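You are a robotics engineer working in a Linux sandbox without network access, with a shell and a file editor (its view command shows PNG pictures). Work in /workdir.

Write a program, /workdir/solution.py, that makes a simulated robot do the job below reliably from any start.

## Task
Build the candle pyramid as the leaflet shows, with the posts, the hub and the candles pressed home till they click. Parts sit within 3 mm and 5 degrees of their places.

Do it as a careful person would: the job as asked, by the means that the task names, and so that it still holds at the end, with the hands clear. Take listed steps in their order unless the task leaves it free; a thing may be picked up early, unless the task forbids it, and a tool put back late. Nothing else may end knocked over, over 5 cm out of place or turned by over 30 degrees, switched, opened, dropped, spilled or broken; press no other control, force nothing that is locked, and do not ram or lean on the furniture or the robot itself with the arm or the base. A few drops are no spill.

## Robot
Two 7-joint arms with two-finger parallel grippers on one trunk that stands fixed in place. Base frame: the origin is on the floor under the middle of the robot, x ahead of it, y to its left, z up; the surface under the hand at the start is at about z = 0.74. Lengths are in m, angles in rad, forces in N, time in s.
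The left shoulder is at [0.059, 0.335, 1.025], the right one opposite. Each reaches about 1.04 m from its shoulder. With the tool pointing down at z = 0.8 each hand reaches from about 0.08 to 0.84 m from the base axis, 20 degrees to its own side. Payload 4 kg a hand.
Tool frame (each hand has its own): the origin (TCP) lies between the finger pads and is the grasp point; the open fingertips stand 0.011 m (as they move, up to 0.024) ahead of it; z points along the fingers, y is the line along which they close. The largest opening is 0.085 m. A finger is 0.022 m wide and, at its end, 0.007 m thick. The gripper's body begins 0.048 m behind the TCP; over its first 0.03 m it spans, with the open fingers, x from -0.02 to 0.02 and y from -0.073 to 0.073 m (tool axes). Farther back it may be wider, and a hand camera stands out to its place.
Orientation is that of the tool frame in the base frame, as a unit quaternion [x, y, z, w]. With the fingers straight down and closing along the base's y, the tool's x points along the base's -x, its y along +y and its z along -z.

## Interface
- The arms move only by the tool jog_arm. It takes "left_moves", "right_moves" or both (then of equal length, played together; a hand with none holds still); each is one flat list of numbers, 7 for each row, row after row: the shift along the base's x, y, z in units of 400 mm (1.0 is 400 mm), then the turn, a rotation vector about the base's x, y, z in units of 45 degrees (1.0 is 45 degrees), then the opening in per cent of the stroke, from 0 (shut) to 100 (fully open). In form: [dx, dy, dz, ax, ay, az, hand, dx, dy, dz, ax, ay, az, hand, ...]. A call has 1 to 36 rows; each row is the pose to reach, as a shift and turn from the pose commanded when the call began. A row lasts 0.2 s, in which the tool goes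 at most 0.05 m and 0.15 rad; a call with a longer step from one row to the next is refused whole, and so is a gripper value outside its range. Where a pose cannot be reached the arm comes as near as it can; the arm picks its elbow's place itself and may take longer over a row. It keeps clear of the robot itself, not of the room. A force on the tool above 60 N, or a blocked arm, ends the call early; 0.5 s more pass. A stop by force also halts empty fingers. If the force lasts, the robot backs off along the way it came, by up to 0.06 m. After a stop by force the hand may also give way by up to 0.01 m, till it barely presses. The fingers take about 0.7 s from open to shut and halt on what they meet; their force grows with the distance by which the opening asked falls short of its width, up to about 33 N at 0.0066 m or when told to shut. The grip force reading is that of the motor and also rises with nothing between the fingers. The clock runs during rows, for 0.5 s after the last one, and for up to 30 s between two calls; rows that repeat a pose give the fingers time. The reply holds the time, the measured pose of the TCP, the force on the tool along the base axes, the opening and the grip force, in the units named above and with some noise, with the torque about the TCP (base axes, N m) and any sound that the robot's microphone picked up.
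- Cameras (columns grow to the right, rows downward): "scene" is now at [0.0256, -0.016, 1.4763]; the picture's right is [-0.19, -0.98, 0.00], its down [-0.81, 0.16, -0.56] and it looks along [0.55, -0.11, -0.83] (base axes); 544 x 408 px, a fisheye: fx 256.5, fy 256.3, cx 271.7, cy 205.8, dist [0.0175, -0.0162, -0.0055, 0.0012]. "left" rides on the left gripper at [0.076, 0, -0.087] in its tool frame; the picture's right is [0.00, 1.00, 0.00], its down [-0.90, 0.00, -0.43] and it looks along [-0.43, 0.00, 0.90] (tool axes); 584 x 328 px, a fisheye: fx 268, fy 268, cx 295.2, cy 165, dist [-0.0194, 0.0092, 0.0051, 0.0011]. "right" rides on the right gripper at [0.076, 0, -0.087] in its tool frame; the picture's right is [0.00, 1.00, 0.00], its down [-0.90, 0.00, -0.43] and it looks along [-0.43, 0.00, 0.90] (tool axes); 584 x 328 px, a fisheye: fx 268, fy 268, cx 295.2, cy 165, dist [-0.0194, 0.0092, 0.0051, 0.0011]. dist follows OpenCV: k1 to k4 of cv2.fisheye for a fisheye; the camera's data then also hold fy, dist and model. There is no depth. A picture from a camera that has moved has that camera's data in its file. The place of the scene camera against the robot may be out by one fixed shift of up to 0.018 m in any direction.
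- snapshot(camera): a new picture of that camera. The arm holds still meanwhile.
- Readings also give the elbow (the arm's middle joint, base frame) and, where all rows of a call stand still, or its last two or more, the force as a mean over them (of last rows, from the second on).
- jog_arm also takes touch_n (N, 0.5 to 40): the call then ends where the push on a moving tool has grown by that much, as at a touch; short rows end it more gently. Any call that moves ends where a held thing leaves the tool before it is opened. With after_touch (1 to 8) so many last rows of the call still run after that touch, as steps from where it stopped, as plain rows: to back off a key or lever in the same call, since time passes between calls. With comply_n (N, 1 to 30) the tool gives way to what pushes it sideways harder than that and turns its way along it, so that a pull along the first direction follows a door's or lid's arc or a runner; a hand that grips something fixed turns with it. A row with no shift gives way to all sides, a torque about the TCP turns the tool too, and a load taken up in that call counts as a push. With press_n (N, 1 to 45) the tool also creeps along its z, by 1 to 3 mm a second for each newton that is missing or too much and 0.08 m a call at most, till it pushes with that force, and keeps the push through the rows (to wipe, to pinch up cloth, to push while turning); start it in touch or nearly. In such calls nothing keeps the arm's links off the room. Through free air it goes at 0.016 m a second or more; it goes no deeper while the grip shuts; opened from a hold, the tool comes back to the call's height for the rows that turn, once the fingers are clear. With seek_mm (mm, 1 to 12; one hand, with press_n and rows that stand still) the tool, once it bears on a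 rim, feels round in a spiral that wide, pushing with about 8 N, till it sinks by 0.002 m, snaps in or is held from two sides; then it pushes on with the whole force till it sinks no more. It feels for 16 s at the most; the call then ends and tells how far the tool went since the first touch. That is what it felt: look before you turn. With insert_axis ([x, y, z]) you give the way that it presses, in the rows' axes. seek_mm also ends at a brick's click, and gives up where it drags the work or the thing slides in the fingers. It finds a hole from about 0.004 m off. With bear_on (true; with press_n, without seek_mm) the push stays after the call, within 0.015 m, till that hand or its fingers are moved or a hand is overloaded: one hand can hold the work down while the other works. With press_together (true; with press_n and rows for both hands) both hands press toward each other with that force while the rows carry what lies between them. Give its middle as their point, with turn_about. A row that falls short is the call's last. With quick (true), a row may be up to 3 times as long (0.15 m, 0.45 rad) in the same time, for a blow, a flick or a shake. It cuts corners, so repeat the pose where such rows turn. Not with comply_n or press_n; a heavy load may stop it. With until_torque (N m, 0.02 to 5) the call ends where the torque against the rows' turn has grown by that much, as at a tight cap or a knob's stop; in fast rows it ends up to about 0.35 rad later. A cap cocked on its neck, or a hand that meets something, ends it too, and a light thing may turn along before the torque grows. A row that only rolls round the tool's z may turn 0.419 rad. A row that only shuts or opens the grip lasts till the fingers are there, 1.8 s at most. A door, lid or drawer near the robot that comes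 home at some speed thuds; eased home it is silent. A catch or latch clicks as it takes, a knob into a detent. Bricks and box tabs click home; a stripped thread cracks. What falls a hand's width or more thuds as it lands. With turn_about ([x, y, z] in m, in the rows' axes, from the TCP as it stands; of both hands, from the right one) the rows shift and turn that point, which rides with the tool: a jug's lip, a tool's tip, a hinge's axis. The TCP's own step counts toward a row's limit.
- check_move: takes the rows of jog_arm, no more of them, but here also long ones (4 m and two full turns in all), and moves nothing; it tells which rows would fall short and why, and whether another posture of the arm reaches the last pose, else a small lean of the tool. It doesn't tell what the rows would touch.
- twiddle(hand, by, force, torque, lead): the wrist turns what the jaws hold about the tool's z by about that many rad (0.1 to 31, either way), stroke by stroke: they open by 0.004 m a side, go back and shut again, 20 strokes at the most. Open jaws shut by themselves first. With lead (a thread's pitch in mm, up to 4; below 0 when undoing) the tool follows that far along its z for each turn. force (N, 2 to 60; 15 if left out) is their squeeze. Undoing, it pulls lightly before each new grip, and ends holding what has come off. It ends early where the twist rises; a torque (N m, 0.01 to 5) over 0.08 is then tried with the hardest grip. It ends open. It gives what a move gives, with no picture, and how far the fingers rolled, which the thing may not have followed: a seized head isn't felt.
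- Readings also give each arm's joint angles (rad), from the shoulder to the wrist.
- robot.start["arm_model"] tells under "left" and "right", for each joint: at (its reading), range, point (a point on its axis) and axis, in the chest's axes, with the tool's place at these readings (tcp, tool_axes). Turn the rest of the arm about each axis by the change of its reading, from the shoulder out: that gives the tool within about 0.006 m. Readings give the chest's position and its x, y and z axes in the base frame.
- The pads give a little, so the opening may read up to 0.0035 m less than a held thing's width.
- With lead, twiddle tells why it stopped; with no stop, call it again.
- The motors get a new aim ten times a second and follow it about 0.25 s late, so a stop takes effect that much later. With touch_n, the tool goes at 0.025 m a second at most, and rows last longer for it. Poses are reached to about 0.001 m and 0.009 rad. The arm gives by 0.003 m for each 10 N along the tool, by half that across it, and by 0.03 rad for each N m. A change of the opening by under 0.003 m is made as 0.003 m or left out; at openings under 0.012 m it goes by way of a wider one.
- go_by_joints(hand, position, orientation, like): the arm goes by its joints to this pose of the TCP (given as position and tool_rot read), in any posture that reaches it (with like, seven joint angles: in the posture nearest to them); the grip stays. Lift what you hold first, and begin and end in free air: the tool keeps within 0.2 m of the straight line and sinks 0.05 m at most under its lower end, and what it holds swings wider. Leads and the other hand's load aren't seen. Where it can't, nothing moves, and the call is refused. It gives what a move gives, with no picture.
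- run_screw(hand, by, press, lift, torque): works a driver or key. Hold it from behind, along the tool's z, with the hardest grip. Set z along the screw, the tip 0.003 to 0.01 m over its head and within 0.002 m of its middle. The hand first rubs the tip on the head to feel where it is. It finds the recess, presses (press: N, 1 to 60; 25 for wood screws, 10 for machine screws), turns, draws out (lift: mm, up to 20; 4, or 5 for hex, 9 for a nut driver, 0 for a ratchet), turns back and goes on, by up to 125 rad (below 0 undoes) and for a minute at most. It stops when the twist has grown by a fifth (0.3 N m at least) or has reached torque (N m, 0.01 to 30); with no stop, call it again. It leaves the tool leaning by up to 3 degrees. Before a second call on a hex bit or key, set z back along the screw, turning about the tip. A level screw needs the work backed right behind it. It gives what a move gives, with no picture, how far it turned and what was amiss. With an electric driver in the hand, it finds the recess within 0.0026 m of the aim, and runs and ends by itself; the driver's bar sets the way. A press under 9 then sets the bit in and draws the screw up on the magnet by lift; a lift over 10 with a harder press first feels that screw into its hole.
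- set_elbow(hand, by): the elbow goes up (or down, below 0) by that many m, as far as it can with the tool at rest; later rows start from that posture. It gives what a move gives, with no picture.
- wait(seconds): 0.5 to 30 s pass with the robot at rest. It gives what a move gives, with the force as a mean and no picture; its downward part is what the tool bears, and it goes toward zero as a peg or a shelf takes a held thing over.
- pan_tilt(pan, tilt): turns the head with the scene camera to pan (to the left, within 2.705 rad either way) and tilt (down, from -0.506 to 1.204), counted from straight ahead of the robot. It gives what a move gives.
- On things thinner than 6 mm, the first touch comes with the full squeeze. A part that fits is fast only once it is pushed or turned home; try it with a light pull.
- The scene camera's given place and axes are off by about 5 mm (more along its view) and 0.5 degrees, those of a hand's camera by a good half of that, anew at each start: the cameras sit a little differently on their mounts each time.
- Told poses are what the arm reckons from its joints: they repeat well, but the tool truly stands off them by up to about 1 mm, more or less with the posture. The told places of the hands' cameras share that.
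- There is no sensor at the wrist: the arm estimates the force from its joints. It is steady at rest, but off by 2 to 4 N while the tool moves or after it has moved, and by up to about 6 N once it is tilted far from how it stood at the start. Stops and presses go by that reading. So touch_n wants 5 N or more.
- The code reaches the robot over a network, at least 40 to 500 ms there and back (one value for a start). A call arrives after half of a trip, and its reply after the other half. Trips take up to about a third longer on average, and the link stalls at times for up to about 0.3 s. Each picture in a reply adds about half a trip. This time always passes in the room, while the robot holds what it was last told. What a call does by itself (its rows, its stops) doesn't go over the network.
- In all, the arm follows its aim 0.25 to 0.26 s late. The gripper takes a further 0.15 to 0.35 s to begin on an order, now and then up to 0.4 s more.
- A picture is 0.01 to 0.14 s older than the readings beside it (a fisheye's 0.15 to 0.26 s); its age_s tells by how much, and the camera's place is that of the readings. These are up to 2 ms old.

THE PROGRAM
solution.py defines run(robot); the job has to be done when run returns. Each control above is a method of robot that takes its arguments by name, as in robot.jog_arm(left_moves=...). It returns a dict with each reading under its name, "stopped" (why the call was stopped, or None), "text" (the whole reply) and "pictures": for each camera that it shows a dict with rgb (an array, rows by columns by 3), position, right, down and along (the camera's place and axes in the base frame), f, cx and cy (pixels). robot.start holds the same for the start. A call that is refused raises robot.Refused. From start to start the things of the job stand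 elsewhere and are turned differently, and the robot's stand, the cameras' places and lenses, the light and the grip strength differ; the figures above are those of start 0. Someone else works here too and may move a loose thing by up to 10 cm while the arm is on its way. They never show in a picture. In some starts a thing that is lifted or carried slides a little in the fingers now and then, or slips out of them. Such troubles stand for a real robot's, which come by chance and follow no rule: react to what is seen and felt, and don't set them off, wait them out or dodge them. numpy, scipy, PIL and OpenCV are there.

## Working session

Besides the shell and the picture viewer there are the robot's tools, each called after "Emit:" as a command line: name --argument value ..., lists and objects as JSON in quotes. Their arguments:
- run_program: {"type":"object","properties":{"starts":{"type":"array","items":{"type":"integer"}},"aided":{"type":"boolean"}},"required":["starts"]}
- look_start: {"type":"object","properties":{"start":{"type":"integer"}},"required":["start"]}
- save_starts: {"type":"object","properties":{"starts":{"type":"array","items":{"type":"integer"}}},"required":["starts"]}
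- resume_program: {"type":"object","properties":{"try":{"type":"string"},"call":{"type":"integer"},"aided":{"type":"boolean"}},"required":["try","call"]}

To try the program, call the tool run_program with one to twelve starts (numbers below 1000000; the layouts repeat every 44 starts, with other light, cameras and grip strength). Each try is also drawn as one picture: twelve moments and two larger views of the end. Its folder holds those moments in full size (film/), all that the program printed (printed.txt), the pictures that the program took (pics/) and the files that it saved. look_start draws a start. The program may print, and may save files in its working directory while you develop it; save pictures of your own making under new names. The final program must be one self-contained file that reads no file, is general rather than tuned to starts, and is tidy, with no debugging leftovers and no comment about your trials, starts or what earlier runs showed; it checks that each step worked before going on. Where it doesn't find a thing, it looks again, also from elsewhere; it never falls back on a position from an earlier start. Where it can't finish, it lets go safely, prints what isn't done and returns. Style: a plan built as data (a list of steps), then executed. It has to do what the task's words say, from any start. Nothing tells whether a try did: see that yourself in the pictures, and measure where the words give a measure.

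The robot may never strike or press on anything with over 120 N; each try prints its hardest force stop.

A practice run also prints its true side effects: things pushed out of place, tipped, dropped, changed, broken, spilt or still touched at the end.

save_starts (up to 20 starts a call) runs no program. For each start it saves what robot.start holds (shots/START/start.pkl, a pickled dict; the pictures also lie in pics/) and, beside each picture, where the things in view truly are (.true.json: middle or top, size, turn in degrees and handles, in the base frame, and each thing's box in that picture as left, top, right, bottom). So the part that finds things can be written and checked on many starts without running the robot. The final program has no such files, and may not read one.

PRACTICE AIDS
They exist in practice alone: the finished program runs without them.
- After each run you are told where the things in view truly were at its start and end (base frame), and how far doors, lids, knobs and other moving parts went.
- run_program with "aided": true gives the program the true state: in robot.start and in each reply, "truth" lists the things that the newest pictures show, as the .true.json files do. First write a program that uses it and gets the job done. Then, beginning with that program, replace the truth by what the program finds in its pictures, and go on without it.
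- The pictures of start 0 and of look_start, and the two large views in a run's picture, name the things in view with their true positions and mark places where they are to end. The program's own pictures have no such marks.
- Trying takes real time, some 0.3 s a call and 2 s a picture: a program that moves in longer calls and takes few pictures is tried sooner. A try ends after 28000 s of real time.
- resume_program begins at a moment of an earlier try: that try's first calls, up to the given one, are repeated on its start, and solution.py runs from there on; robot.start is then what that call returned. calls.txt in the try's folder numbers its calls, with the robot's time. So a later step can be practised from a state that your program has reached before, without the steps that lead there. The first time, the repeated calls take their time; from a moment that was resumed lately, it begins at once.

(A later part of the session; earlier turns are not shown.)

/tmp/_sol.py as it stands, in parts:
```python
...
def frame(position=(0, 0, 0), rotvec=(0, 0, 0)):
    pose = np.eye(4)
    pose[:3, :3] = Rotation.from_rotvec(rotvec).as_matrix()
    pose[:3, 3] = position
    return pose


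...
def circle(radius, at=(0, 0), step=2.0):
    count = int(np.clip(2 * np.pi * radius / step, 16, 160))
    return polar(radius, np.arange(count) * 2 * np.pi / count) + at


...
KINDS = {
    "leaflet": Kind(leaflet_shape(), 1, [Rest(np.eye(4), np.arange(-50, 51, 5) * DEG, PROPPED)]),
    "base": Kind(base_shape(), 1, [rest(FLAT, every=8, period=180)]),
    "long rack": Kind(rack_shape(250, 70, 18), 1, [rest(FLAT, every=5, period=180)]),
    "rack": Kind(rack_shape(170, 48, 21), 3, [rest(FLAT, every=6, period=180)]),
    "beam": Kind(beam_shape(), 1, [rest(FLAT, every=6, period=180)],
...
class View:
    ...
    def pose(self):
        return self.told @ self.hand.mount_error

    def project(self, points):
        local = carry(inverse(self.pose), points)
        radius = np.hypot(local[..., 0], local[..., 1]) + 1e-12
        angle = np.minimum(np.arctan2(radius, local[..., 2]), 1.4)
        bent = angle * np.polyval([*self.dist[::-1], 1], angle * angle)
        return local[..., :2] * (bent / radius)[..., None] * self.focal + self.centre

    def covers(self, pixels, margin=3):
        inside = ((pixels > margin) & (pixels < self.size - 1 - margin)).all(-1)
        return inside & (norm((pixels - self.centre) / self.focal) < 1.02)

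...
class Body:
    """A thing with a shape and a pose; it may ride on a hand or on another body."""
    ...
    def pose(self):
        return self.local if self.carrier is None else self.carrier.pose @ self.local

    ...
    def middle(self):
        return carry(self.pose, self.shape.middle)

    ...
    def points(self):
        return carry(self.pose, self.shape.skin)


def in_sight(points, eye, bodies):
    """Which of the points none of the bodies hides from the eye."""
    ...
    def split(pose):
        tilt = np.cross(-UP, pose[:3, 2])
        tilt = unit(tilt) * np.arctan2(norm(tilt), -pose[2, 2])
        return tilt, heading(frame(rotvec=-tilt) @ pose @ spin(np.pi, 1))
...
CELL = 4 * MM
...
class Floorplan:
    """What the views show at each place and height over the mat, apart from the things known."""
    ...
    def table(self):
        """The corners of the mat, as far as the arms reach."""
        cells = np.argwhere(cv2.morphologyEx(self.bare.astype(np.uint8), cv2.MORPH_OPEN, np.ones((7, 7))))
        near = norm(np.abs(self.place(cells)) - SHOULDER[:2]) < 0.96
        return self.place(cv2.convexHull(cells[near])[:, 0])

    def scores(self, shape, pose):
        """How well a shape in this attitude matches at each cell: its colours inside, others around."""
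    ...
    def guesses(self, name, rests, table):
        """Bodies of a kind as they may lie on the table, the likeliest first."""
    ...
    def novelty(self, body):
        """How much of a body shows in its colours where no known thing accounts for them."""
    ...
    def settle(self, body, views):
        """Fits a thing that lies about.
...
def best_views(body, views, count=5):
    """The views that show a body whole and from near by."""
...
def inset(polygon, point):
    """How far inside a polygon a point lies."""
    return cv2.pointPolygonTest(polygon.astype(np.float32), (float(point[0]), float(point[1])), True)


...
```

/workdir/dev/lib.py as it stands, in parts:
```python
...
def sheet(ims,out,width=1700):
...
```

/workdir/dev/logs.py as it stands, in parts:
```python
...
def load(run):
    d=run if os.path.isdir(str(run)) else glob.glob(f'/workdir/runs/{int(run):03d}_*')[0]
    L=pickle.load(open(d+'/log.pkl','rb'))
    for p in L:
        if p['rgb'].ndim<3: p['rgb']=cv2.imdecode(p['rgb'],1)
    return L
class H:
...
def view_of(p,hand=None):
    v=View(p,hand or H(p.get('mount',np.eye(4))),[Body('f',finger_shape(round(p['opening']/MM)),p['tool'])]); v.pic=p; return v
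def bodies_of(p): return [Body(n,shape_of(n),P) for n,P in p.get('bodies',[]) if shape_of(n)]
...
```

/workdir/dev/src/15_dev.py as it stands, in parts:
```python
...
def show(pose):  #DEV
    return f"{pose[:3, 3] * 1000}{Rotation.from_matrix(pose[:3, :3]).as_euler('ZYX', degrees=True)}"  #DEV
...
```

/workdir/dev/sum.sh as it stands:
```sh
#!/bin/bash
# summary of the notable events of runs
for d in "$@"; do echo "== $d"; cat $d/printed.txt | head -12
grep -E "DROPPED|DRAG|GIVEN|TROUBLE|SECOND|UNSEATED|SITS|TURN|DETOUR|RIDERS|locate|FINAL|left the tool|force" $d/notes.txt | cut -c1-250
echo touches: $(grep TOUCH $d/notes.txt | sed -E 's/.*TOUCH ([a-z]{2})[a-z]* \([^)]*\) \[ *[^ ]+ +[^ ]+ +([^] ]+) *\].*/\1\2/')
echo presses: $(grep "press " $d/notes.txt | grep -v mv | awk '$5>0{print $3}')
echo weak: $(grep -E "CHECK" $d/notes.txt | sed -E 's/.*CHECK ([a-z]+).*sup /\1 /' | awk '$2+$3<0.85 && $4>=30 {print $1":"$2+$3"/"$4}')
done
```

Emit:
run_program --starts '[20,21]'

```text
start 20: the program ran to its end; ended at 5558 s after 1708 calls; force stops 0; side effects: none; picture: runs/021_start20/film.png
truly, at the start (base frame, m): pyramid base middle [0.686, -0.015, 0.759], turned -96.0 degrees; stage spindle middle [0.721, 0.185, 0.841], turned -9.0 degrees; snowman middle [0.487, 0.154, 0.771], turned 159.0 degrees; fir tree middle [0.755, 0.378, 0.77], turned 91.0 degrees; fir tree middle [0.469, 0.254, 0.77], turned 83.0 degrees; cross beam middle [0.505, 0.011, 0.746], turned -73.0 degrees; wooden vane middle [0.518, -0.136, 0.753], turned 101.0 degrees; wooden vane middle [0.49, -0.431, 0.747], turned -112.0 degrees; wooden vane middle [0.515, -0.265, 0.764], turned -3.0 degrees; wooden vane middle [0.796, -0.2, 0.747], turned 28.0 degrees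; wooden vane middle [0.583, -0.421, 0.747], turned -154.0 degrees; wooden vane middle [0.752, -0.316, 0.747], turned 174.0 degrees; turned post middle [0.685, 0.375, 0.827], turned -92.0 degrees; turned post middle [0.683, 0.32, 0.827], turned -92.0 degrees; vane hub middle [0.585, 0.18, 0.758], turned -90.0 degrees; red candle middle [0.56, 0.392, 0.781], turned -80.0 degrees
truly, at the end (base frame, m): pyramid base middle [0.686, -0.015, 0.759], turned -96.0 degrees; stage spindle middle [0.685, -0.01, 0.849], turned -35.0 degrees; snowman middle [0.487, 0.154, 0.771], turned 159.0 degrees; fir tree middle [0.755, 0.378, 0.77], turned 91.0 degrees; fir tree middle [0.673, 0.015, 0.802], turned 78.0 degrees; cross beam middle [0.505, 0.011, 0.746], turned -73.0 degrees; wooden vane middle [0.518, -0.136, 0.753], turned 101.0 degrees; wooden vane middle [0.49, -0.431, 0.747], turned -112.0 degrees; wooden vane middle [0.515, -0.265, 0.764], turned -3.0 degrees; wooden vane middle [0.46, -0.02, 0.747], turned -90.0 degrees; wooden vane middle [0.583, -0.421, 0.747], turned -154.0 degrees; wooden vane middle [0.752, -0.316, 0.747], turned 174.0 degrees; turned post middle [0.685, 0.375, 0.827], turned -92.0 degrees; turned post middle [0.683, 0.32, 0.827], turned -92.0 degrees; vane hub middle [0.585, 0.18, 0.758], turned -90.0 degrees; red candle middle [0.56, 0.392, 0.781], turned -80.0 degrees
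Stopped: it does not get on
Not in place: tree, snowman, post, post, beam, candle, candle, candle, candle, hub, vane, vane, vane, vane, vane, vane

start 21: the program ran to its end; ended at 2425 s after 992 calls; force stops 0; side effects: none; picture: runs/021_start21/film.png
truly, at the start (base frame, m): pyramid base middle [0.729, -0.137, 0.759], turned -85.0 degrees; stage spindle middle [0.801, 0.085, 0.845], turned -76.0 degrees; snowman middle [0.555, 0.298, 0.771], turned -51.0 degrees; fir tree middle [0.494, -0.232, 0.77], turned -138.0 degrees; fir tree middle [0.504, 0.211, 0.77], turned 133.0 degrees; cross beam middle [0.557, -0.19, 0.746], turned -99.0 degrees; wooden vane middle [0.552, -0.366, 0.764], turned 1.0 degrees; wooden vane middle [0.553, -0.426, 0.764], turned 1.0 degrees; wooden vane middle [0.674, -0.585, 0.747], turned 58.0 degrees; wooden vane middle [0.816, -0.334, 0.747], turned -60.0 degrees; wooden vane middle [0.696, -0.392, 0.764], turned -2.0 degrees; wooden vane middle [0.755, -0.454, 0.747], turned -15.0 degrees; turned post middle [0.763, 0.236, 0.827], turned -76.0 degrees; turned post middle [0.777, 0.182, 0.827], turned -76.0 degrees; vane hub middle [0.564, -0.014, 0.758], turned -90.0 degrees; red candle middle [0.663, 0.302, 0.781], turned -102.0 degrees
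truly, at the end (base frame, m): pyramid base middle [0.729, -0.137, 0.759], turned -84.0 degrees; stage spindle middle [0.73, -0.137, 0.849], turned -68.0 degrees; snowman middle [0.734, -0.107, 0.805], turned -166.0 degrees; fir tree middle [0.701, -0.149, 0.804], turned -56.0 degrees; fir tree middle [0.753, -0.157, 0.804], turned 139.0 degrees; cross beam middle [0.601, 0.079, 0.746], turned 150.0 degrees; wooden vane middle [0.552, -0.366, 0.764], turned 1.0 degrees; wooden vane middle [0.553, -0.426, 0.764], turned 1.0 degrees; wooden vane middle [0.674, -0.585, 0.747], turned 58.0 degrees; wooden vane middle [0.816, -0.334, 0.747], turned -60.0 degrees; wooden vane middle [0.696, -0.392, 0.764], turned -2.0 degrees; wooden vane middle [0.755, -0.454, 0.747], turned -15.0 degrees; turned post middle [0.723, -0.07, 0.834], turned -85.0 degrees; turned post middle [0.736, -0.205, 0.834], turned -26.0 degrees; vane hub middle [0.564, -0.014, 0.758], turned -90.0 degrees; red candle middle [0.663, 0.302, 0.781], turned -102.0 degrees
Mishap: the left hand did not get there (stopped in row 5 (left hand): the held thing left the tool; the commanded pose is now the measured one)
Mishap: the left hand did not get there (stopped in row 6 (left hand): the held thing left the tool; the commanded pose is now the measured one)
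Stopped: it does not get on
Not in place: beam, candle, candle, candle, candle, hub, vane, vane, vane, vane, vane, vane
```

```bash
cd /workdir/dev; sed -i 's/|left the tool|force"/|left the tool|force stop"/' sum.sh; grep -E "PLAN|DRAG|TROUBLE|SECOND|UNSEATED|SITS|TURN|DETOUR|RIDERS|examine|FINAL|left the tool" ../runs/021_start20/notes.txt | cut -c1-170 | head -48; grep -c locate ../runs/021_start20/notes.txt;  grep locate ../runs/021_start20/notes.txt | head -30 | cut -c1-150
```

```text
[241|197|37] examine vane ('[-0.3  0.4  0. ][-0.1 -0.   0.2]', 32, 0.81, 0.68)
[241|212|53] DETOUR 4.14 right 11.80 [ 760.8 -220.5  753.1][ 28.2  10.8 -30.3] [459.1  20.8 753. ][-90.   11.  -29.5]
[314|270|61] examine vane ('[ 0.2 -0.6  0.2][ 0.1  0.2 -0.1]', 32, 0.81, 0.64)
[314|272|63] DETOUR 5.42 left 16.70 [459.5  20.5 753. ][-90.1  10.6 -29.9] [459.1  20.8 753. ][-90.   11.  -29.5]
[346|298|68] examine vane ('[-0.5  0.  -0.5][-0.2 -0.3  0. ]', 31, 0.84, 0.68)
[379|328|78] examine vane ('[0.  0.4 0.2][-0.1 -0.5 -0. ]', 16, 0.83, 0.57)
[379|333|83] PLAN spindle 3.04 left [718.9 184.1 915.1][-143.9   30.2 -179.7] [684.9 -15.6 923.3][-171.    30.  -179.9] 29.60
[426|367|89] examine spindle ('[-0.3  0.1  0. ][ 0.1  0.2 -0.2]', 0, 0.77, 0.31)
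[426|367|89] PLAN spindle 3.04 left [719.2 183.8 915.1][-144.3   30.1 -179.9] [684.9 -15.6 923.3][-171.    30.  -179.9] 29.60
[486|417|92] PLAN tree 3.18 left [468.1 262.2 776. ][ 105.1   30.  -179.8] [671.9  21.  809.2][  98.9   30.2 -180. ] 42.80
[505|431|94] examine tree ('[-0.9 -0.1 -0.2][ 0.1 -0.2 -0.1]', 0, 0.71, 0.46)
[505|431|94] PLAN tree 3.18 left [467.1 262.1 775.8][104.8  30.  179.9] [671.9  21.  809.2][  98.9   30.2 -180. ] 42.80
[649|609|167] PLAN tree
[649|612|170] DETOUR 6.51 right 24.00 [ 621.8 -399.3  758. ][ 36.4  77.2 167.1] [589.9  80.  753.4][-61.1  72.8 120. ]
[696|640|172] examine tree
[721|660|175] examine tree
[810|785|239] PLAN tree
[810|788|242] DETOUR 6.78 right 24.00 [ 798.4 -323.9  753.7][ -6.2  84.3 172. ] [589.9  80.  753.4][ -0.   81.5 180. ]
[862|819|243] examine tree
[886|836|245] examine tree ('[-202.2  141.4   -0.8][  3.6   0.8 166.8]', 98, 0.66, 0.04)
[977|963|310] PLAN tree
[977|965|312] DETOUR 9.97 right 24.00 [ 707.3 -303.1  747.7][-10.   85.1   1.3] [560.  109.9 753.4][ 90.   81.5 180. ]
[1031|997|313] examine tree
[1059|1018|316] examine tree ('[-50.4 138.3  13. ][  24.8   -2.9 -165.9]', 102, 0.83, 0.0)
[1151|1144|380] PLAN tree
[1151|1147|382] DETOUR 7.48 right 24.00 [ 796.6 -320.8  757.7][  3.7  78.4 177.7] [589.9  80.  753.4][-61.1  72.8 120. ]
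[1206|1180|383] examine tree
[1234|1201|387] examine tree
[1330|1330|451] PLAN tree
[1330|1332|453] DETOUR 8.58 right 24.00 [ 508.1 -392.4  759.5][  47.9   68.3 -179.3] [560.  109.9 753.4][ 28.9  72.8 120. ]
[1380|1361|454] examine tree
[1401|1378|456] examine tree ('[-103.1  163.8   15.6][-9.2  7.3 15.9]', 100, 0.67, 0.0)
[1496|1497|510] PLAN tree
[1496|1499|512] DETOUR 6.67 right 24.00 [ 798.3 -322.5  753.2][ -6.2  87.5 171.1] [589.9  80.  753.4][ -0.   81.5 180. ]
[1548|1529|513] examine tree
[1571|1548|516] examine tree
[1664|1672|578] PLAN tree
[1664|1675|580] DETOUR 7.03 right 24.00 [ 798.2 -322.7  751.6][-170.3   79.5   -5.6] [589.9  80.  753.4][-61.1  72.8 120. ]
[1721|1709|582] examine tree
[1751|1732|585] examine tree
[1844|1853|641] PLAN tree
[1844|1854|643] DETOUR 6.52 right 24.00 [ 621.9 -400.5  759.6][ 37.4  75.4 177.5] [589.9  80.  753.4][-61.1  72.8 120. ]
[1892|1883|644] examine tree
[1914|1899|646] examine tree
[2010|2017|698] PLAN tree
[2010|2019|700] DETOUR 6.52 right 24.00 [ 622.5 -400.6  757.2][ 36.3  78.8 177. ] [589.9  80.  754. ][ -0.   81.5 180. ]
[2057|2047|701] examine tree
[2076|2062|704] examine tree ('[-18.7  80.5 -10.1][-13.9  -5.1 146.6]', 90, 0.61, 0.0)
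361
[104|88|17] locate tree 2 [(1.01, 0)]
[649|543|101] locate leaflet 1 [(1.1, 1)]
[649|543|101] locate base 0 []
[649|544|102] locate long rack 1 [(1.39, 0)]
[649|546|104] locate rack 3 [(1.28, 0), (1.1, 0), (0.91, 0)]
[649|554|112] locate beam 1 [(1.64, 0)]
[649|558|116] locate hub 1 [(1.62, 1)]
[649|558|116] locate spindle 0 []
[649|570|128] locate post 2 [(1.18, 0), (1.15, 0)]
[649|573|131] locate candle 4 [(1.74, 0), (1.69, 1), (1.65, 1), (1.64, 0)]
[649|578|136] locate snowman 1 [(1.1, 0)]
[649|585|143] locate tree 1 [(0.65, 102)]
[649|609|167] locate vane 6 [(1.7, 32), (1.66, 32), (1.57, 32), (1.54, 31), (1.46, 15), (1.39, 1)]
[810|726|180] locate leaflet 1 [(0.71, 2)]
[810|726|180] locate base 0 []
[810|728|181] locate long rack 1 [(1.33, 0)]
[810|729|182] locate rack 3 [(1.11, 0), (1.03, 1), (0.87, 1)]
[810|736|189] locate beam 1 [(1.66, 0)]
[810|740|193] locate hub 1 [(1.7, 0)]
[810|740|193] locate spindle 0 []
[810|751|204] locate post 2 [(1.16, 0), (1.17, 0)]
[810|754|207] locate candle 4 [(1.74, 0), (1.68, 1), (1.65, 1), (1.65, 0)]
[810|757|211] locate snowman 1 [(1.12, 0)]
[810|763|217] locate tree 1 [(0.62, 96)]
[810|785|239] locate vane 6 [(1.77, 31), (1.64, 31), (1.6, 33), (1.6, 33), (1.46, 17), (1.38, 2)]
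[977|904|250] locate leaflet 1 [(0.75, 2)]
[977|904|250] locate base 0 []
[977|905|252] locate long rack 1 [(1.42, 1)]
[977|907|253] locate rack 3 [(1.16, 0), (1.06, 1), (0.89, 1)]
[977|913|260] locate beam 1 [(1.62, 0)]
```

```bash
cd /workdir/dev; grep -E "PLAN|DRAG|TROUBLE|SECOND|UNSEATED|SITS|TURN|DETOUR|RIDERS|examine|FINAL|locate|TOUCH" ../runs/021_start21/notes.txt | cut -c1-170 | head -90
```

```text
[81|66|7] locate leaflet 1 []
[187|167|36] locate leaflet 1 [(0.76, 2)]
[316|282|72] examine vane ('[-0.3 -0.2  0.5][-2.1  3.7  0.5]', 33, 0.82, 0.58)
[316|291|81] PLAN spindle 4.45 left [799.   84.5 917.7][-162.2   45.2 -179.7] [ 727.4 -137.5  923.5][ 170.5   44.8 -180. ] 29.60
[367|326|85] examine spindle ('[-1.1  0.3  1.2][-0.1  0.2 -2.9]', 0, 0.55, 0.23)
[367|326|85] PLAN spindle 4.45 left [798.6  85.3 918.9][-165.1   44.9 -179.7] [ 727.4 -137.5  923.5][ 170.5   44.8 -180. ] 29.60
[404|357|86] TOUCH spindle (0, 0) [ 0.2 -0.6 14. ][-0.2 -0.  -0.1]
[416|369|87] TOUCH spindle (0, 0) [-0.4 -0.4 12.8][-0.2  0.  -0.1]
[437|392|89] SECOND spindle [ 0.7 -0.2 -0.8][-0.1 -0.  -0.4] sup 0.63 0.34 314
[460|415|89] TOUCH spindle (0, 0) [-0.3 -0.4  0.4][ 0.  -0.1 -0.1]
[479|430|91] PLAN tree 3.21 right [ 492.2 -240.8  776.3][-105.1   30.1  179.9] [ 691.5 -129.4  809.6][ 156.1   29.9 -179.7] 42.80
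[508|451|93] examine tree ('[ 0.2  0.1 -0.1][-0.  -0.1 -0.4]', 0, 0.56, 0.37)
[508|451|93] PLAN tree 3.21 right [ 492.4 -224.3  776.2][104.5  29.9 179.9] [ 691.5 -129.4  809.6][ 156.1   29.9 -179.7] 42.80
[540|479|94] TOUCH tree (0, 0) [-0.3  0.8 -1.5][ 0.3 -0.1 -0.3]
[560|494|96] PLAN tree 3.79 right [506.3 202.4 776. ][-75.   30.1 179.9] [ 736.8 -175.3  811.5][ -97.5   29.7 -176.5] 42.80
[579|510|98] examine tree ('[ 0.6  0.6 -0.2][-0.1 -0.1  0. ]', 0, 0.66, 0.47)
[579|510|99] PLAN tree 3.79 right [506.8 203.1 775.9][ -74.9   29.9 -180. ] [ 736.8 -175.3  811.5][ -97.5   29.7 -176.5] 42.80
[616|541|100] TOUCH tree (0, 0) [ 0.5 -0.5 -2.4][ 0.3 -0.1 -0.1]
[636|558|102] PLAN snowman 7.80 left [547.7 290.7 788.6][-135.2   41.9  179.9] [ 746.  -107.3  825.4][ 94.6  39.4 177.4] 40.00
[636|569|113] TURN 1.94 spindle 30.00
[680|603|116] PLAN snowman 3.90 left [547.7 290.7 788.6][-135.2   41.9  179.9] [ 728.3 -101.7  824.9][109.7  40.1 176.6] 40.00
[708|624|117] examine snowman ('[0.2 0.4 0.5][ 0.  -0.2  0.1]', 0, 0.79, 0.54)
[708|624|118] PLAN snowman 3.90 left [547.7 291.1 789.1][-135.   42. -180.] [ 728.3 -101.7  824.9][109.7  40.1 176.6] 40.00
[751|664|119] TOUCH snowman (0, 0) [-0.7  0.6 -1.2][-0.  -0.1 -0.2]
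[770|680|120] PLAN post 3.97 left [760.3 240.7 892.6][ 120.2   42.  -179.6] [720.8 -64.2 898.9][ 110.6   42.  -179.8] 42.00
[795|700|124] examine post ('[0.8 0.9 0.2][ 0.1 -0.4  0.1]', 0, 0.78, 0.32)
[795|700|124] PLAN post 3.97 left [760.2 241.2 892.8][119.9  42.1 179.9] [720.8 -64.2 898.9][ 110.6   42.  -179.8] 42.00
[828|728|125] TOUCH post (0, 0) [ 0.3 -0.3  1.2][-0.1 -0.   0.1]
[853|754|128] PLAN post 6.45 right [771.1 180.6 892.9][-164.6   42.3 -179.6] [ 733.6 -210.4  899. ][-114.8   41.9  179.8] 42.00
[887|779|132] examine post ('[-0.2  0.4  0.4][0.3 0.3 0.1]', 0, 0.74, 0.4)
[887|782|135] PLAN post 6.47 right [771.5 180.2 893.3][-164.8   42.1  179.9] [ 733.6 -210.4  899. ][-114.8   41.9  179.8] 42.00
[941|829|139] TOUCH post (0, 0) [-0.4  0.1  1.5][-0.1  0.1 -0.4]
[960|847|139] PLAN beam
[960|847|139] DETOUR 1.80 right 26.00 [ 557.6 -190.8  740.9][81.4  0.1  0.2] [600.  80. 740.][ 0.  0. -0.]
[976|862|143] examine beam ('[ 0.1  0.1 -1. ][ 0.1 -0.1  0. ]', 0, 0.82, 0.72)
[976|862|143] PLAN beam
[976|862|143] DETOUR 1.81 right 26.00 [ 557.7 -190.7  740. ][81.4  0.   0.1] [600.  80. 740.][-0.  0.  0.]
[1034|912|147] examine beam ('[-0.8  0.2 -1.1][  0.5  -0.1 179.8]', 0, 0.86, 0.69)
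[1034|912|147] PLAN beam
[1034|912|147] DETOUR 1.29 left 26.00 [599.5  80.3 740. ][179.7  -0.    0.1] [600.  80. 740.][150.   0.   0.]
[1078|951|151] examine beam ('[ 0.5 -0.2 -0.2][-0.2  0.3  0. ]', 0, 0.87, 0.71)
[1078|951|151] PLAN beam
[1078|951|151] DETOUR 1.22 left 26.00 [600.4  79.8 739.7][150.4  -0.1   0.3] [600.  80. 740.][150.   0.   0.]
[1124|991|155] examine beam ('[ 0.3 -0.2 -0.2][-0.2  0.1  0. ]', 0, 0.9, 0.7)
[1124|991|155] PLAN beam
[1124|991|155] DETOUR 1.22 left 26.00 [600.9  79.6 739.9][149.8   0.    0.3] [600.  80. 740.][150.   0.   0.]
[1169|1030|158] examine beam ('[ 0.8 -0.6  0.2][-0.3 -0.1  0.2]', 0, 0.91, 0.77)
[1169|1030|158] PLAN beam
[1169|1030|159] DETOUR 1.22 left 26.00 [600.7  79.8 739.9][150.   -0.1   0.3] [600.  80. 740.][150.   0.   0.]
[1214|1069|162] examine beam ('[0.2 0.3 0.4][-0.1 -0.1  0.3]', 0, 0.9, 0.74)
[1214|1069|162] PLAN beam
[1214|1069|162] DETOUR 1.22 left 26.00 [600.3  80.3 740. ][150.2   0.    0.4] [600.  80. 740.][150.   0.   0.]
[1260|1108|166] examine beam ('[-0.1 -0.1 -0.3][-0.2  0.4  0.1]', 0, 0.9, 0.7)
[1260|1108|166] PLAN beam
[1260|1108|166] DETOUR 1.22 left 26.00 [600.6  79.6 740. ][149.9  -0.    0.2] [600.  80. 740.][150.   0.   0.]
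[1305|1147|169] examine beam ('[ 0.4 -0.4 -3.5][-0.   0.2 -0.2]', 0, 0.88, 0.7)
[1305|1147|169] PLAN beam
[1305|1147|169] DETOUR 1.22 left 26.00 [600.6  79.8 739.8][150.1  -0.1   0.3] [600.  80. 740.][150.   0.   0.]
[1350|1186|172] examine beam ('[ 0.6 -0.7  0.1][-0.2  0.4  0. ]', 0, 0.9, 0.69)
[1350|1186|172] PLAN beam
[1350|1186|172] DETOUR 1.22 left 26.00 [601.   79.4 740. ][150.   -0.    0.2] [600.  80. 740.][150.   0.   0.]
[1392|1218|176] examine beam ('[-2.  -2.7 -0.8][ 0.2 -0.   2.9]', 0, 0.88, 0.74)
[1392|1218|176] TROUBLE the left hand did not get there (stopped in row 5 (left hand): the held thing left the tool; the commanded pose is now the measured one)
[1434|1251|182] RIDERS spindle 3 [(2, 0), (2, -2), (2, 3), (1, -4), (1, -117), (1, -120), (1, -122)]
[1466|1276|185] examine beam ('[0.2 0.1 0.6][-0.1  0.   0.1]', 0, 0.85, 0.73)
[1466|1276|186] PLAN beam
[1466|1276|186] DETOUR 1.21 left 26.00 [598.3  76.6 739.9][152.5   0.1  -0. ] [600.  80. 740.][150.   0.   0.]
[1506|1311|189] examine beam ('[ 0.4 -0.5 -0.2][-0.2 -0.   0.1]', 0, 0.88, 0.73)
[1506|1311|189] PLAN beam
[1506|1312|189] DETOUR 1.22 left 26.00 [601.1  79.6 739.8][149.8   0.    0.2] [600.  80. 740.][150.   0.   0.]
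[1553|1351|192] examine beam ('[-0.2 -0.5 -0.2][-0.3  0.2  0.1]', 0, 0.89, 0.67)
[1553|1351|192] PLAN beam
[1553|1351|193] DETOUR 1.22 left 26.00 [599.6  79.1 739.9][149.8  -0.    0.3] [600.  80. 740.][150.   0.   0.]
[1596|1384|196] examine beam ('[-1.4 -0.8 -0.5][ 0.2 -0.1  1. ]', 0, 0.87, 0.76)
[1596|1384|196] TROUBLE the left hand did not get there (stopped in row 6 (left hand): the held thing left the tool; the commanded pose is now the measured one)
[1627|1411|201] RIDERS spindle 3 [(2, 1), (2, -1), (2, 3), (1, -3), (1, 115), (1, -116), (1, -118), (1, -121), (1, -123)]
[1677|1447|205] examine beam ('[-0.1  0.   0.2][-0.2  0.1  0. ]', 0, 0.89, 0.71)
[1677|1447|205] PLAN beam
[1677|1447|205] DETOUR 1.21 left 26.00 [597.7  78.  739.8][150.9  -0.    0.3] [600.  80. 740.][150.   0.   0.]
[1722|1485|208] examine beam ('[ 0.4 -0.6 -0.1][-0.1 -0.1  0.2]', 0, 0.91, 0.76)
[1722|1485|208] PLAN beam
[1722|1486|209] DETOUR 1.22 left 26.00 [600.2  79.6 739.9][150.1   0.    0.3] [600.  80. 740.][150.   0.   0.]
[1766|1524|212] examine beam ('[ 0.4 -0.2 -0.3][-0.2  0.   0. ]', 0, 0.91, 0.76)
[1766|1524|212] PLAN beam
[1766|1524|212] DETOUR 1.22 left 26.00 [600.2  79.3 739.9][150.   -0.    0.2] [600.  80. 740.][150.   0.   0.]
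[1811|1561|214] examine beam ('[ 0.5  0.  -0.5][-0.2  0.2  0.1]', 0, 0.89, 0.68)
[1811|1561|214] PLAN beam
[1811|1561|214] DETOUR 1.22 left 26.00 [601.1  79.1 739.7][150.   -0.    0.3] [600.  80. 740.][150.   0.   0.]
[1854|1599|218] examine beam ('[ 0.  -0.  -0.2][-0.   0.2  0. ]', 0, 0.9, 0.69)
[1854|1599|218] PLAN beam
```

Emit:
save_starts --starts '[22,23,24,25,26,27,28,29,30,31,32,33]'

```text
shots/22: start.pkl, pics/000_scene.true.json, pics/000_right.true.json, pics/000_left.true.json
shots/23: start.pkl, pics/000_scene.true.json, pics/000_right.true.json, pics/000_left.true.json
shots/24: start.pkl, pics/000_scene.true.json, pics/000_right.true.json, pics/000_left.true.json
shots/25: start.pkl, pics/000_scene.true.json, pics/000_right.true.json, pics/000_left.true.json
shots/26: start.pkl, pics/000_scene.true.json, pics/000_right.true.json, pics/000_left.true.json
shots/27: start.pkl, pics/000_scene.true.json, pics/000_right.true.json, pics/000_left.true.json
shots/28: start.pkl, pics/000_scene.true.json, pics/000_right.true.json, pics/000_left.true.json
shots/29: start.pkl, pics/000_scene.true.json, pics/000_right.true.json, pics/000_left.true.json
shots/30: start.pkl, pics/000_scene.true.json, pics/000_right.true.json, pics/000_left.true.json
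shots/31: start.pkl, pics/000_scene.true.json, pics/000_right.true.json, pics/000_left.true.json
shots/32: start.pkl, pics/000_scene.true.json, pics/000_right.true.json, pics/000_left.true.json
shots/33: start.pkl, pics/000_scene.true.json, pics/000_right.true.json, pics/000_left.true.json
```

```bash
cd /workdir/dev; ls ../shots ../shots/22 ../shots/22/pics scenes; python3 - <<'EOF'
import json,glob,numpy as np
for n in range(34):
    T={}
    for f in glob.glob(f'/workdir/shots/{n}/pics/*.true.json'):
        d=json.load(open(f)); d=d if isinstance(d,list) else d.get('things',d)
        for t in d: T[t['name'],*np.round(t['centre'],3)]=t
    if not T: continue
    b=[t for t in T.values() if 'base' in t['name']]
    far=sorted(((np.hypot(t['centre'][0]-.059,abs(t['centre'][1])-.335),t['name'].split()[-1][:4],t['centre'][:2]) for t in T.values()),reverse=True)[:3]
    print(n,len(T),[(t['centre'][:2],t['yaw']) for t in b],[(round(float(a),2),c,d) for a,c,d in far])
EOF
```

```text
../shots:
0
1
10
11
12
13
14
15
16
17
18
19
2
22
23
24
25
26
27
28
29
3
30
31
32
33
4
5
6
7
8
9

../shots/22:
pics
start.pkl

../shots/22/pics:
000_left.json
000_left.png
000_left.true.json
000_right.json
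000_right.png
000_right.true.json
000_scene.json
000_scene.png
000_scene.true.json

scenes:
0.pkl
1.pkl
11.pkl
14.pkl
15.pkl
16.pkl
17.pkl
18.pkl
19.pkl
3.pkl
4.pkl
5.pkl
0 16 [([0.598, -0.113], -82.0)] [(0.73, 'spin', [0.772, 0.177]), (0.64, 'vane', [0.683, -0.462]), (0.58, 'base', [0.598, -0.113])]
1 16 [([0.565, 0.023], 85.0)] [(0.7, 'spin', [0.752, 0.274]), (0.61, 'tree', [0.65, 0.493]), (0.61, 'vane', [0.662, -0.237])]
2 16 [([0.61, -0.04], -90.0)] [(0.72, 'tree', [0.776, 0.388]), (0.72, 'snow', [0.748, 0.134]), (0.65, 'vane', [0.706, -0.289])]
3 16 [([0.597, -0.1], -96.0)] [(0.62, 'vane', [0.676, -0.405]), (0.6, 'post', [0.661, 0.277]), (0.6, 'spin', [0.621, 0.127])]
4 16 [([0.533, 0.008], -97.0)] [(0.71, 'spin', [0.765, 0.242]), (0.61, 'vane', [0.658, -0.233]), (0.58, 'base', [0.533, 0.008])]
5 16 [([0.628, -0.135], -96.0)] [(0.73, 'spin', [0.765, 0.163]), (0.68, 'vane', [0.739, -0.316]), (0.66, 'vane', [0.709, -0.458])]
6 16 [([0.598, 0.063], -84.0)] [(0.63, 'spin', [0.687, 0.354]), (0.61, 'vane', [0.63, -0.126]), (0.6, 'base', [0.598, 0.063])]
7 16 [([0.517, -0.131], -92.0)] [(0.6, 'spin', [0.603, 0.076]), (0.57, 'vane', [0.61, -0.483]), (0.53, 'vane', [0.59, -0.303])]
8 16 [([0.616, -0.092], -85.0)] [(0.66, 'spin', [0.673, 0.097]), (0.63, 'post', [0.673, 0.197]), (0.62, 'post', [0.673, 0.252])]
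9 16 [([0.652, 0.023], -97.0)] [(0.77, 'tree', [0.823, 0.431]), (0.71, 'vane', [0.736, -0.138]), (0.69, 'vane', [0.75, -0.318])]
10 16 [([0.56, -0.04], -90.0)] [(0.68, 'snow', [0.693, -0.083]), (0.62, 'spin', [0.679, 0.265]), (0.62, 'vane', [0.676, -0.412])]
11 16 [([0.645, 0.012], -89.0)] [(0.75, 'vane', [0.803, -0.27]), (0.67, 'base', [0.645, 0.012]), (0.64, 'post', [0.702, 0.342])]
12 16 [([0.64, 0.015], -1.0)] [(0.66, 'base', [0.64, 0.015]), (0.65, 'vane', [0.704, -0.329]), (0.64, 'vane', [0.682, -0.194])]
13 16 [([0.487, 0.02], -86.0)] [(0.61, 'spin', [0.673, 0.335]), (0.57, 'vane', [0.597, -0.153]), (0.53, 'vane', [0.591, -0.284])]
14 16 [([0.673, -0.099], 2.0)] [(0.79, 'vane', [0.836, -0.45]), (0.75, 'spin', [0.77, 0.103]), (0.75, 'vane', [0.806, -0.326])]
15 16 [([0.7, 0.02], -5.0)] [(0.89, 'spin', [0.948, 0.249]), (0.76, 'vane', [0.791, -0.14]), (0.75, 'vane', [0.809, -0.322])]
16 16 [([0.51, 0.01], -90.0)] [(0.67, 'snow', [0.663, -0.047]), (0.58, 'vane', [0.613, -0.158]), (0.56, 'base', [0.51, 0.01])]
17 16 [([0.656, 0.022], -91.0)] [(0.84, 'tree', [0.887, 0.176]), (0.74, 'spin', [0.785, 0.477]), (0.73, 'vane', [0.763, -0.14])]
18 16 [([0.654, -0.143], -90.0)] [(0.82, 'spin', [0.854, 0.145]), (0.7, 'vane', [0.755, -0.325]), (0.67, 'post', [0.71, 0.165])]
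19 16 [([0.542, -0.146], 164.0)] [(0.52, 'vane', [0.525, -0.563]), (0.52, 'base', [0.542, -0.146]), (0.52, 'post', [0.545, 0.159])]
22 16 [([0.569, 0.02], -94.0)] [(0.61, 'post', [0.668, 0.409]), (0.6, 'vane', [0.663, -0.349]), (0.6, 'post', [0.659, 0.355])]
23 16 [([0.49, 0.013], -91.0)] [(0.61, 'spin', [0.665, 0.273]), (0.59, 'vane', [0.625, -0.186]), (0.54, 'base', [0.49, 0.013])]
24 16 [([0.578, -0.099], -26.0)] [(0.61, 'vane', [0.672, -0.374]), (0.59, 'spin', [0.622, 0.165]), (0.57, 'base', [0.578, -0.099])]
25 16 [([0.698, -0.037], 175.0)] [(0.73, 'vane', [0.784, -0.324]), (0.72, 'vane', [0.765, -0.207]), (0.71, 'base', [0.698, -0.037])]
26 16 [([0.52, -0.087], -7.0)] [(0.57, 'tree', [0.612, 0.187]), (0.53, 'vane', [0.574, -0.452]), (0.52, 'base', [0.52, -0.087])]
27 16 [([0.734, -0.007], -103.0)] [(0.75, 'base', [0.734, -0.007]), (0.73, 'spin', [0.784, 0.232]), (0.73, 'vane', [0.784, -0.355])]
28 16 [([0.596, -0.134], -88.0)] [(0.68, 'spin', [0.726, 0.206]), (0.67, 'vane', [0.711, -0.468]), (0.61, 'vane', [0.672, -0.314])]
29 16 [([0.569, 0.018], -85.0)] [(0.64, 'vane', [0.692, -0.231]), (0.61, 'spin', [0.656, 0.215]), (0.6, 'base', [0.569, 0.018])]
30 16 [([0.6, -0.17], -6.0)] [(0.64, 'spin', [0.615, 0.023]), (0.63, 'vane', [0.67, -0.477]), (0.57, 'post', [0.605, 0.16])]
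31 16 [([0.54, -0.094], -90.0)] [(0.71, 'snow', [0.722, 0.082]), (0.6, 'spin', [0.603, 0.092]), (0.58, 'vane', [0.634, -0.377])]
32 16 [([0.677, -0.159], -100.0)] [(0.78, 'vane', [0.839, -0.411]), (0.74, 'vane', [0.766, -0.56]), (0.73, 'spin', [0.731, 0.053])]
33 16 [([0.586, -0.001], -98.0)] [(0.62, 'base', [0.586, -0.001]), (0.61, 'vane', [0.655, -0.219]), (0.61, 'post', [0.664, 0.351])]
```

```bash
cd /workdir/dev; cat > t53.py <<'EOF'
from logs import *
L=load('../runs/021_start20'); hands={s:H([p for p in L[:24] if p['hand']==s][-1]['mount']) for s in('left','right')}
V=[view_of(p,hands[p['hand']]) for p in L[:16]]; B=bodies_of(L[24])
for b in B: print(b.name,show(b.pose))
t=Body('tree',KINDS['tree'].shape,frame((.755,.378,.74))); ims=[]
for i,v in enumerate(V[:8]):
    px=v.project(t.middle); print(i,px,v.covers(px),in_sight(t.points(),v.pose[:3,3],B+v.carried).mean())
    im=cv2.resize(v.pic['rgb'][...,::-1],None,fx=.75,fy=.75); cv2.circle(im,tuple((px*.75).astype(int).tolist()),25,(0,0,255),1); ims.append(im)
sheet(ims,'/workdir/v/a.png',1780)
plan=Floorplan(V,[b for b in B if b.name!='tree']); tb=Floorplan(V).table(); print(tb,inset(tb,t.middle))
for g in plan.guesses('tree',KINDS['tree'].rests,tb)[:8]: print(g.middle)
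sc=plan.scores(t.shape,np.eye(4)); c=((t.middle[:2]-plan.corner)/CELL).astype(int); print(sc.max(),sc[c[0]-3:c[0]+4,c[1]-3:c[1]+4].max())
plan.settle(t,best_views(t,V)); print(t.support,t.contrast,t.seen,plan.novelty(t))
EOF
OMP_NUM_THREADS=1 python3 t53.py; cat src/29_colours.py
```

```text
leaflet [840.99  73.39 739.27][ 5.42 -0.28  1.35]
base [686.81 -15.57 739.87][83.93  0.09  0.02]
long rack [682.02 279.65 739.53][87.77 -0.02 -0.23]
rack [ 476.24 -202.86  740.32][86.67 -0.    0.03]
rack [ 629.02 -240.18  740.84][90.01 -0.14 -0.24]
rack [571.96 326.3  735.84][99.64  0.19  0.19]
beam [505.8   10.59 739.97][106.85  -0.04   0.09]
hub [585.28 180.08 739.02][ 1.02 -0.14 -0.  ]
spindle [721.59 184.88 739.64][-9.11 -0.36 -0.06]
post [685.38 374.92 744.29][-0.01 -0.04  0.12]
post [683.37 318.92 744.9 ][ 0.   -0.05 -0.28]
candle [560.45 391.64 742.18][0.   0.19 0.04]
candle [575.38 304.56 745.25][-0.02  0.01  0.23]
candle [583.16 260.68 740.98][-0.03 -0.3  -0.46]
candle [568.23 347.79 740.04][-0.03 -0.28 -0.64]
snowman [487.05 153.75 739.79][ 0.01 -0.11  0.04]
tree [470.17 253.98 740.04][-0.01  0.2  -0.05]
vane [ 793.47 -320.33  752.48][173.59   9.93 -31.96]
vane [ 504.03 -393.45  752.22][-111.64   10.45  -31.16]
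vane [ 761.08 -220.87  753.07][ 28.06  10.72 -30.26]
vane [ 619.37 -402.04  752.98][-153.54   10.72  -30.2 ]
vane [ 525.62 -177.67  752.9 ][100.92   2.05  16.  ]
vane [ 474.8  -263.4   762.34][-3.01  1.29 -0.88]
0 [189.72 205.94] True 0.09545454545454546
1 [322.49 155.08] True 0.05
2 [207.29 240.67] True 0.0
3 [178.05 133.22] True 0.9045454545454545
4 [242.51  17.79] True 1.0
5 [180.94 -92.18] False 0.38636363636363635
6 [413.04 139.85] True 1.0
7 [423.15 -50.22] False 0.43636363636363634
[[ 1.02  0.41]
 [ 1.01  0.45]
 [ 1.    0.5 ]
 [ 1.    0.52]
 [ 0.99  0.56]
 [ 0.99  0.58]
 [ 0.98  0.6 ]
 [ 0.97  0.63]
 [ 0.97  0.64]
 [ 0.66  0.64]
 [ 0.42  0.63]
 [ 0.41  0.24]
 [ 0.41  0.2 ]
 [ 0.42 -0.61]
 [ 0.46 -0.62]
 [ 0.98 -0.62]
 [ 0.98 -0.6 ]
 [ 0.99 -0.58]
 [ 0.99 -0.56]
 [ 1.   -0.52]
 [ 1.   -0.5 ]
 [ 1.01 -0.45]
 [ 1.02 -0.41]] 0.257999986410141
[0.47 0.25 0.77]
[0.76 0.38 0.77]
0.23879284 0.13025092
0.6365369143683858 0.4174687844209033 337 0.2908996844120234
# ---------------------------------------------------------------- colours

# Each row: colour, weight, then mean and deviation of warmth, greenness and lightness against the mat.
COLOUR_TABLE = np.array([
    (MAT, 2.85, 0.00, 0.00, -0.03, 0.035, 0.021, 0.22),
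    (MAT, 0.02, 0.17, -0.01, -0.89, 0.055, 0.048, 0.66),
    (MAT, 0.13, -0.00, 0.05, -1.00, 0.050, 0.034, 0.34),
    (PALE, 0.47, 0.60, -0.13, 0.38, 0.078, 0.022, 0.26),
    (PALE, 0.29, 0.80, -0.10, -0.08, 0.097, 0.025, 0.27),
    (PALE, 0.68, 0.46, -0.15, 0.73, 0.071, 0.020, 0.20),
    (PALE, 0.07, 0.74, -0.05, -0.87, 0.35, 0.045, 0.50),
    (BROWN, 0.06, 1.04, -0.28, -1.34, 0.45, 0.13, 0.51),
    (BROWN, 0.82, 0.90, -0.31, 0.05, 0.13, 0.024, 0.21),
    (BROWN, 0.11, 1.20, -0.29, -0.68, 0.14, 0.036, 0.39),
    (BRASS, 0.12, 1.42, 0.12, -0.29, 0.15, 0.061, 0.34),
    (BRASS, 0.15, 2.01, 0.24, -0.96, 0.26, 0.11, 0.35),
    (BRASS, 0.13, 1.00, 0.02, 0.22, 0.17, 0.053, 0.32),
    (BRASS, 0.10, 1.68, -0.19, -1.54, 0.42, 0.20, 0.41),
    (RED, 0.20, 1.04, -0.35, -0.32, 0.32, 0.16, 0.47),
    (RED, 0.30, 1.81, -0.79, -0.98, 0.25, 0.15, 0.36),
    (GREEN, 0.11, -0.12, 0.52, -1.02, 0.072, 0.065, 0.28),
    (GREEN, 0.03, 0.19, 0.17, -0.58, 0.17, 0.13, 0.50),
    (GREEN, 0.25, -0.07, 0.37, -0.53, 0.051, 0.072, 0.26),
    (WHITE, 0.06, 0.34, -0.20, -0.10, 0.14, 0.083, 0.30),
    (WHITE, 0.44, 0.19, -0.19, 0.56, 0.041, 0.023, 0.24),
    (BLACK, 0.13, 0.19, -0.19, -2.00, 0.11, 0.050, 0.30),
    (BLACK, 0.41, 0.15, -0.20, -1.14, 0.078, 0.038, 0.34),
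    (BLACK, 0.06, 0.42, -0.18, -0.67, 0.36, 0.039, 0.46),
])
TINT_LOW, TINT_STEP, TINT_CELLS = np.array([-1.0, -1.6, -3.0]), np.array([0.04, 0.025, 0.2]), (90, 100, 24)


def tints(rgb):
    """Warmth, greenness and lightness of each pixel, counted from those of the mat."""
    red, green, blue = np.log(rgb + 6).transpose(2, 0, 1)
    tint = np.stack([red - blue, green - (red + blue) / 2, (red + green + blue) / 3], -1)
    some = tint[::4, ::4].reshape(-1, 3)
    mat = some[(np.abs(some - (-0.2, 0.2, 4.6)) < (0.22, 0.09, 0.8)).all(1)]
    return tint - (np.median(mat, 0) if len(mat) > 50 else (-0.2, 0.2, 4.6))


@lru_cache(maxsize=None)
def colour_lookup():
    cells = np.indices(TINT_CELLS).reshape(3, -1).T * TINT_STEP + TINT_LOW
    density = np.zeros((8, len(cells)))
    for colour, weight, *numbers in COLOUR_TABLE:
        mean, deviation = np.reshape(numbers, (2, 3))
        density[int(colour)] += weight / deviation.prod() * (1 + norm((cells - mean) / deviation) ** 2 / 8) ** -5.5
    return (255 * density / (density.sum(0) + 0.01)).astype(np.uint8)


def colour_chances(rgb):
    """For each colour a picture of how likely the pixels are to have it, from 0 to 255."""
    cells = np.rint((tints(rgb) - TINT_LOW) / TINT_STEP).astype(int)
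    return np.take(colour_lookup(), np.ravel_multi_index(cells.transpose(2, 0, 1), TINT_CELLS, mode="clip"), 1)
```

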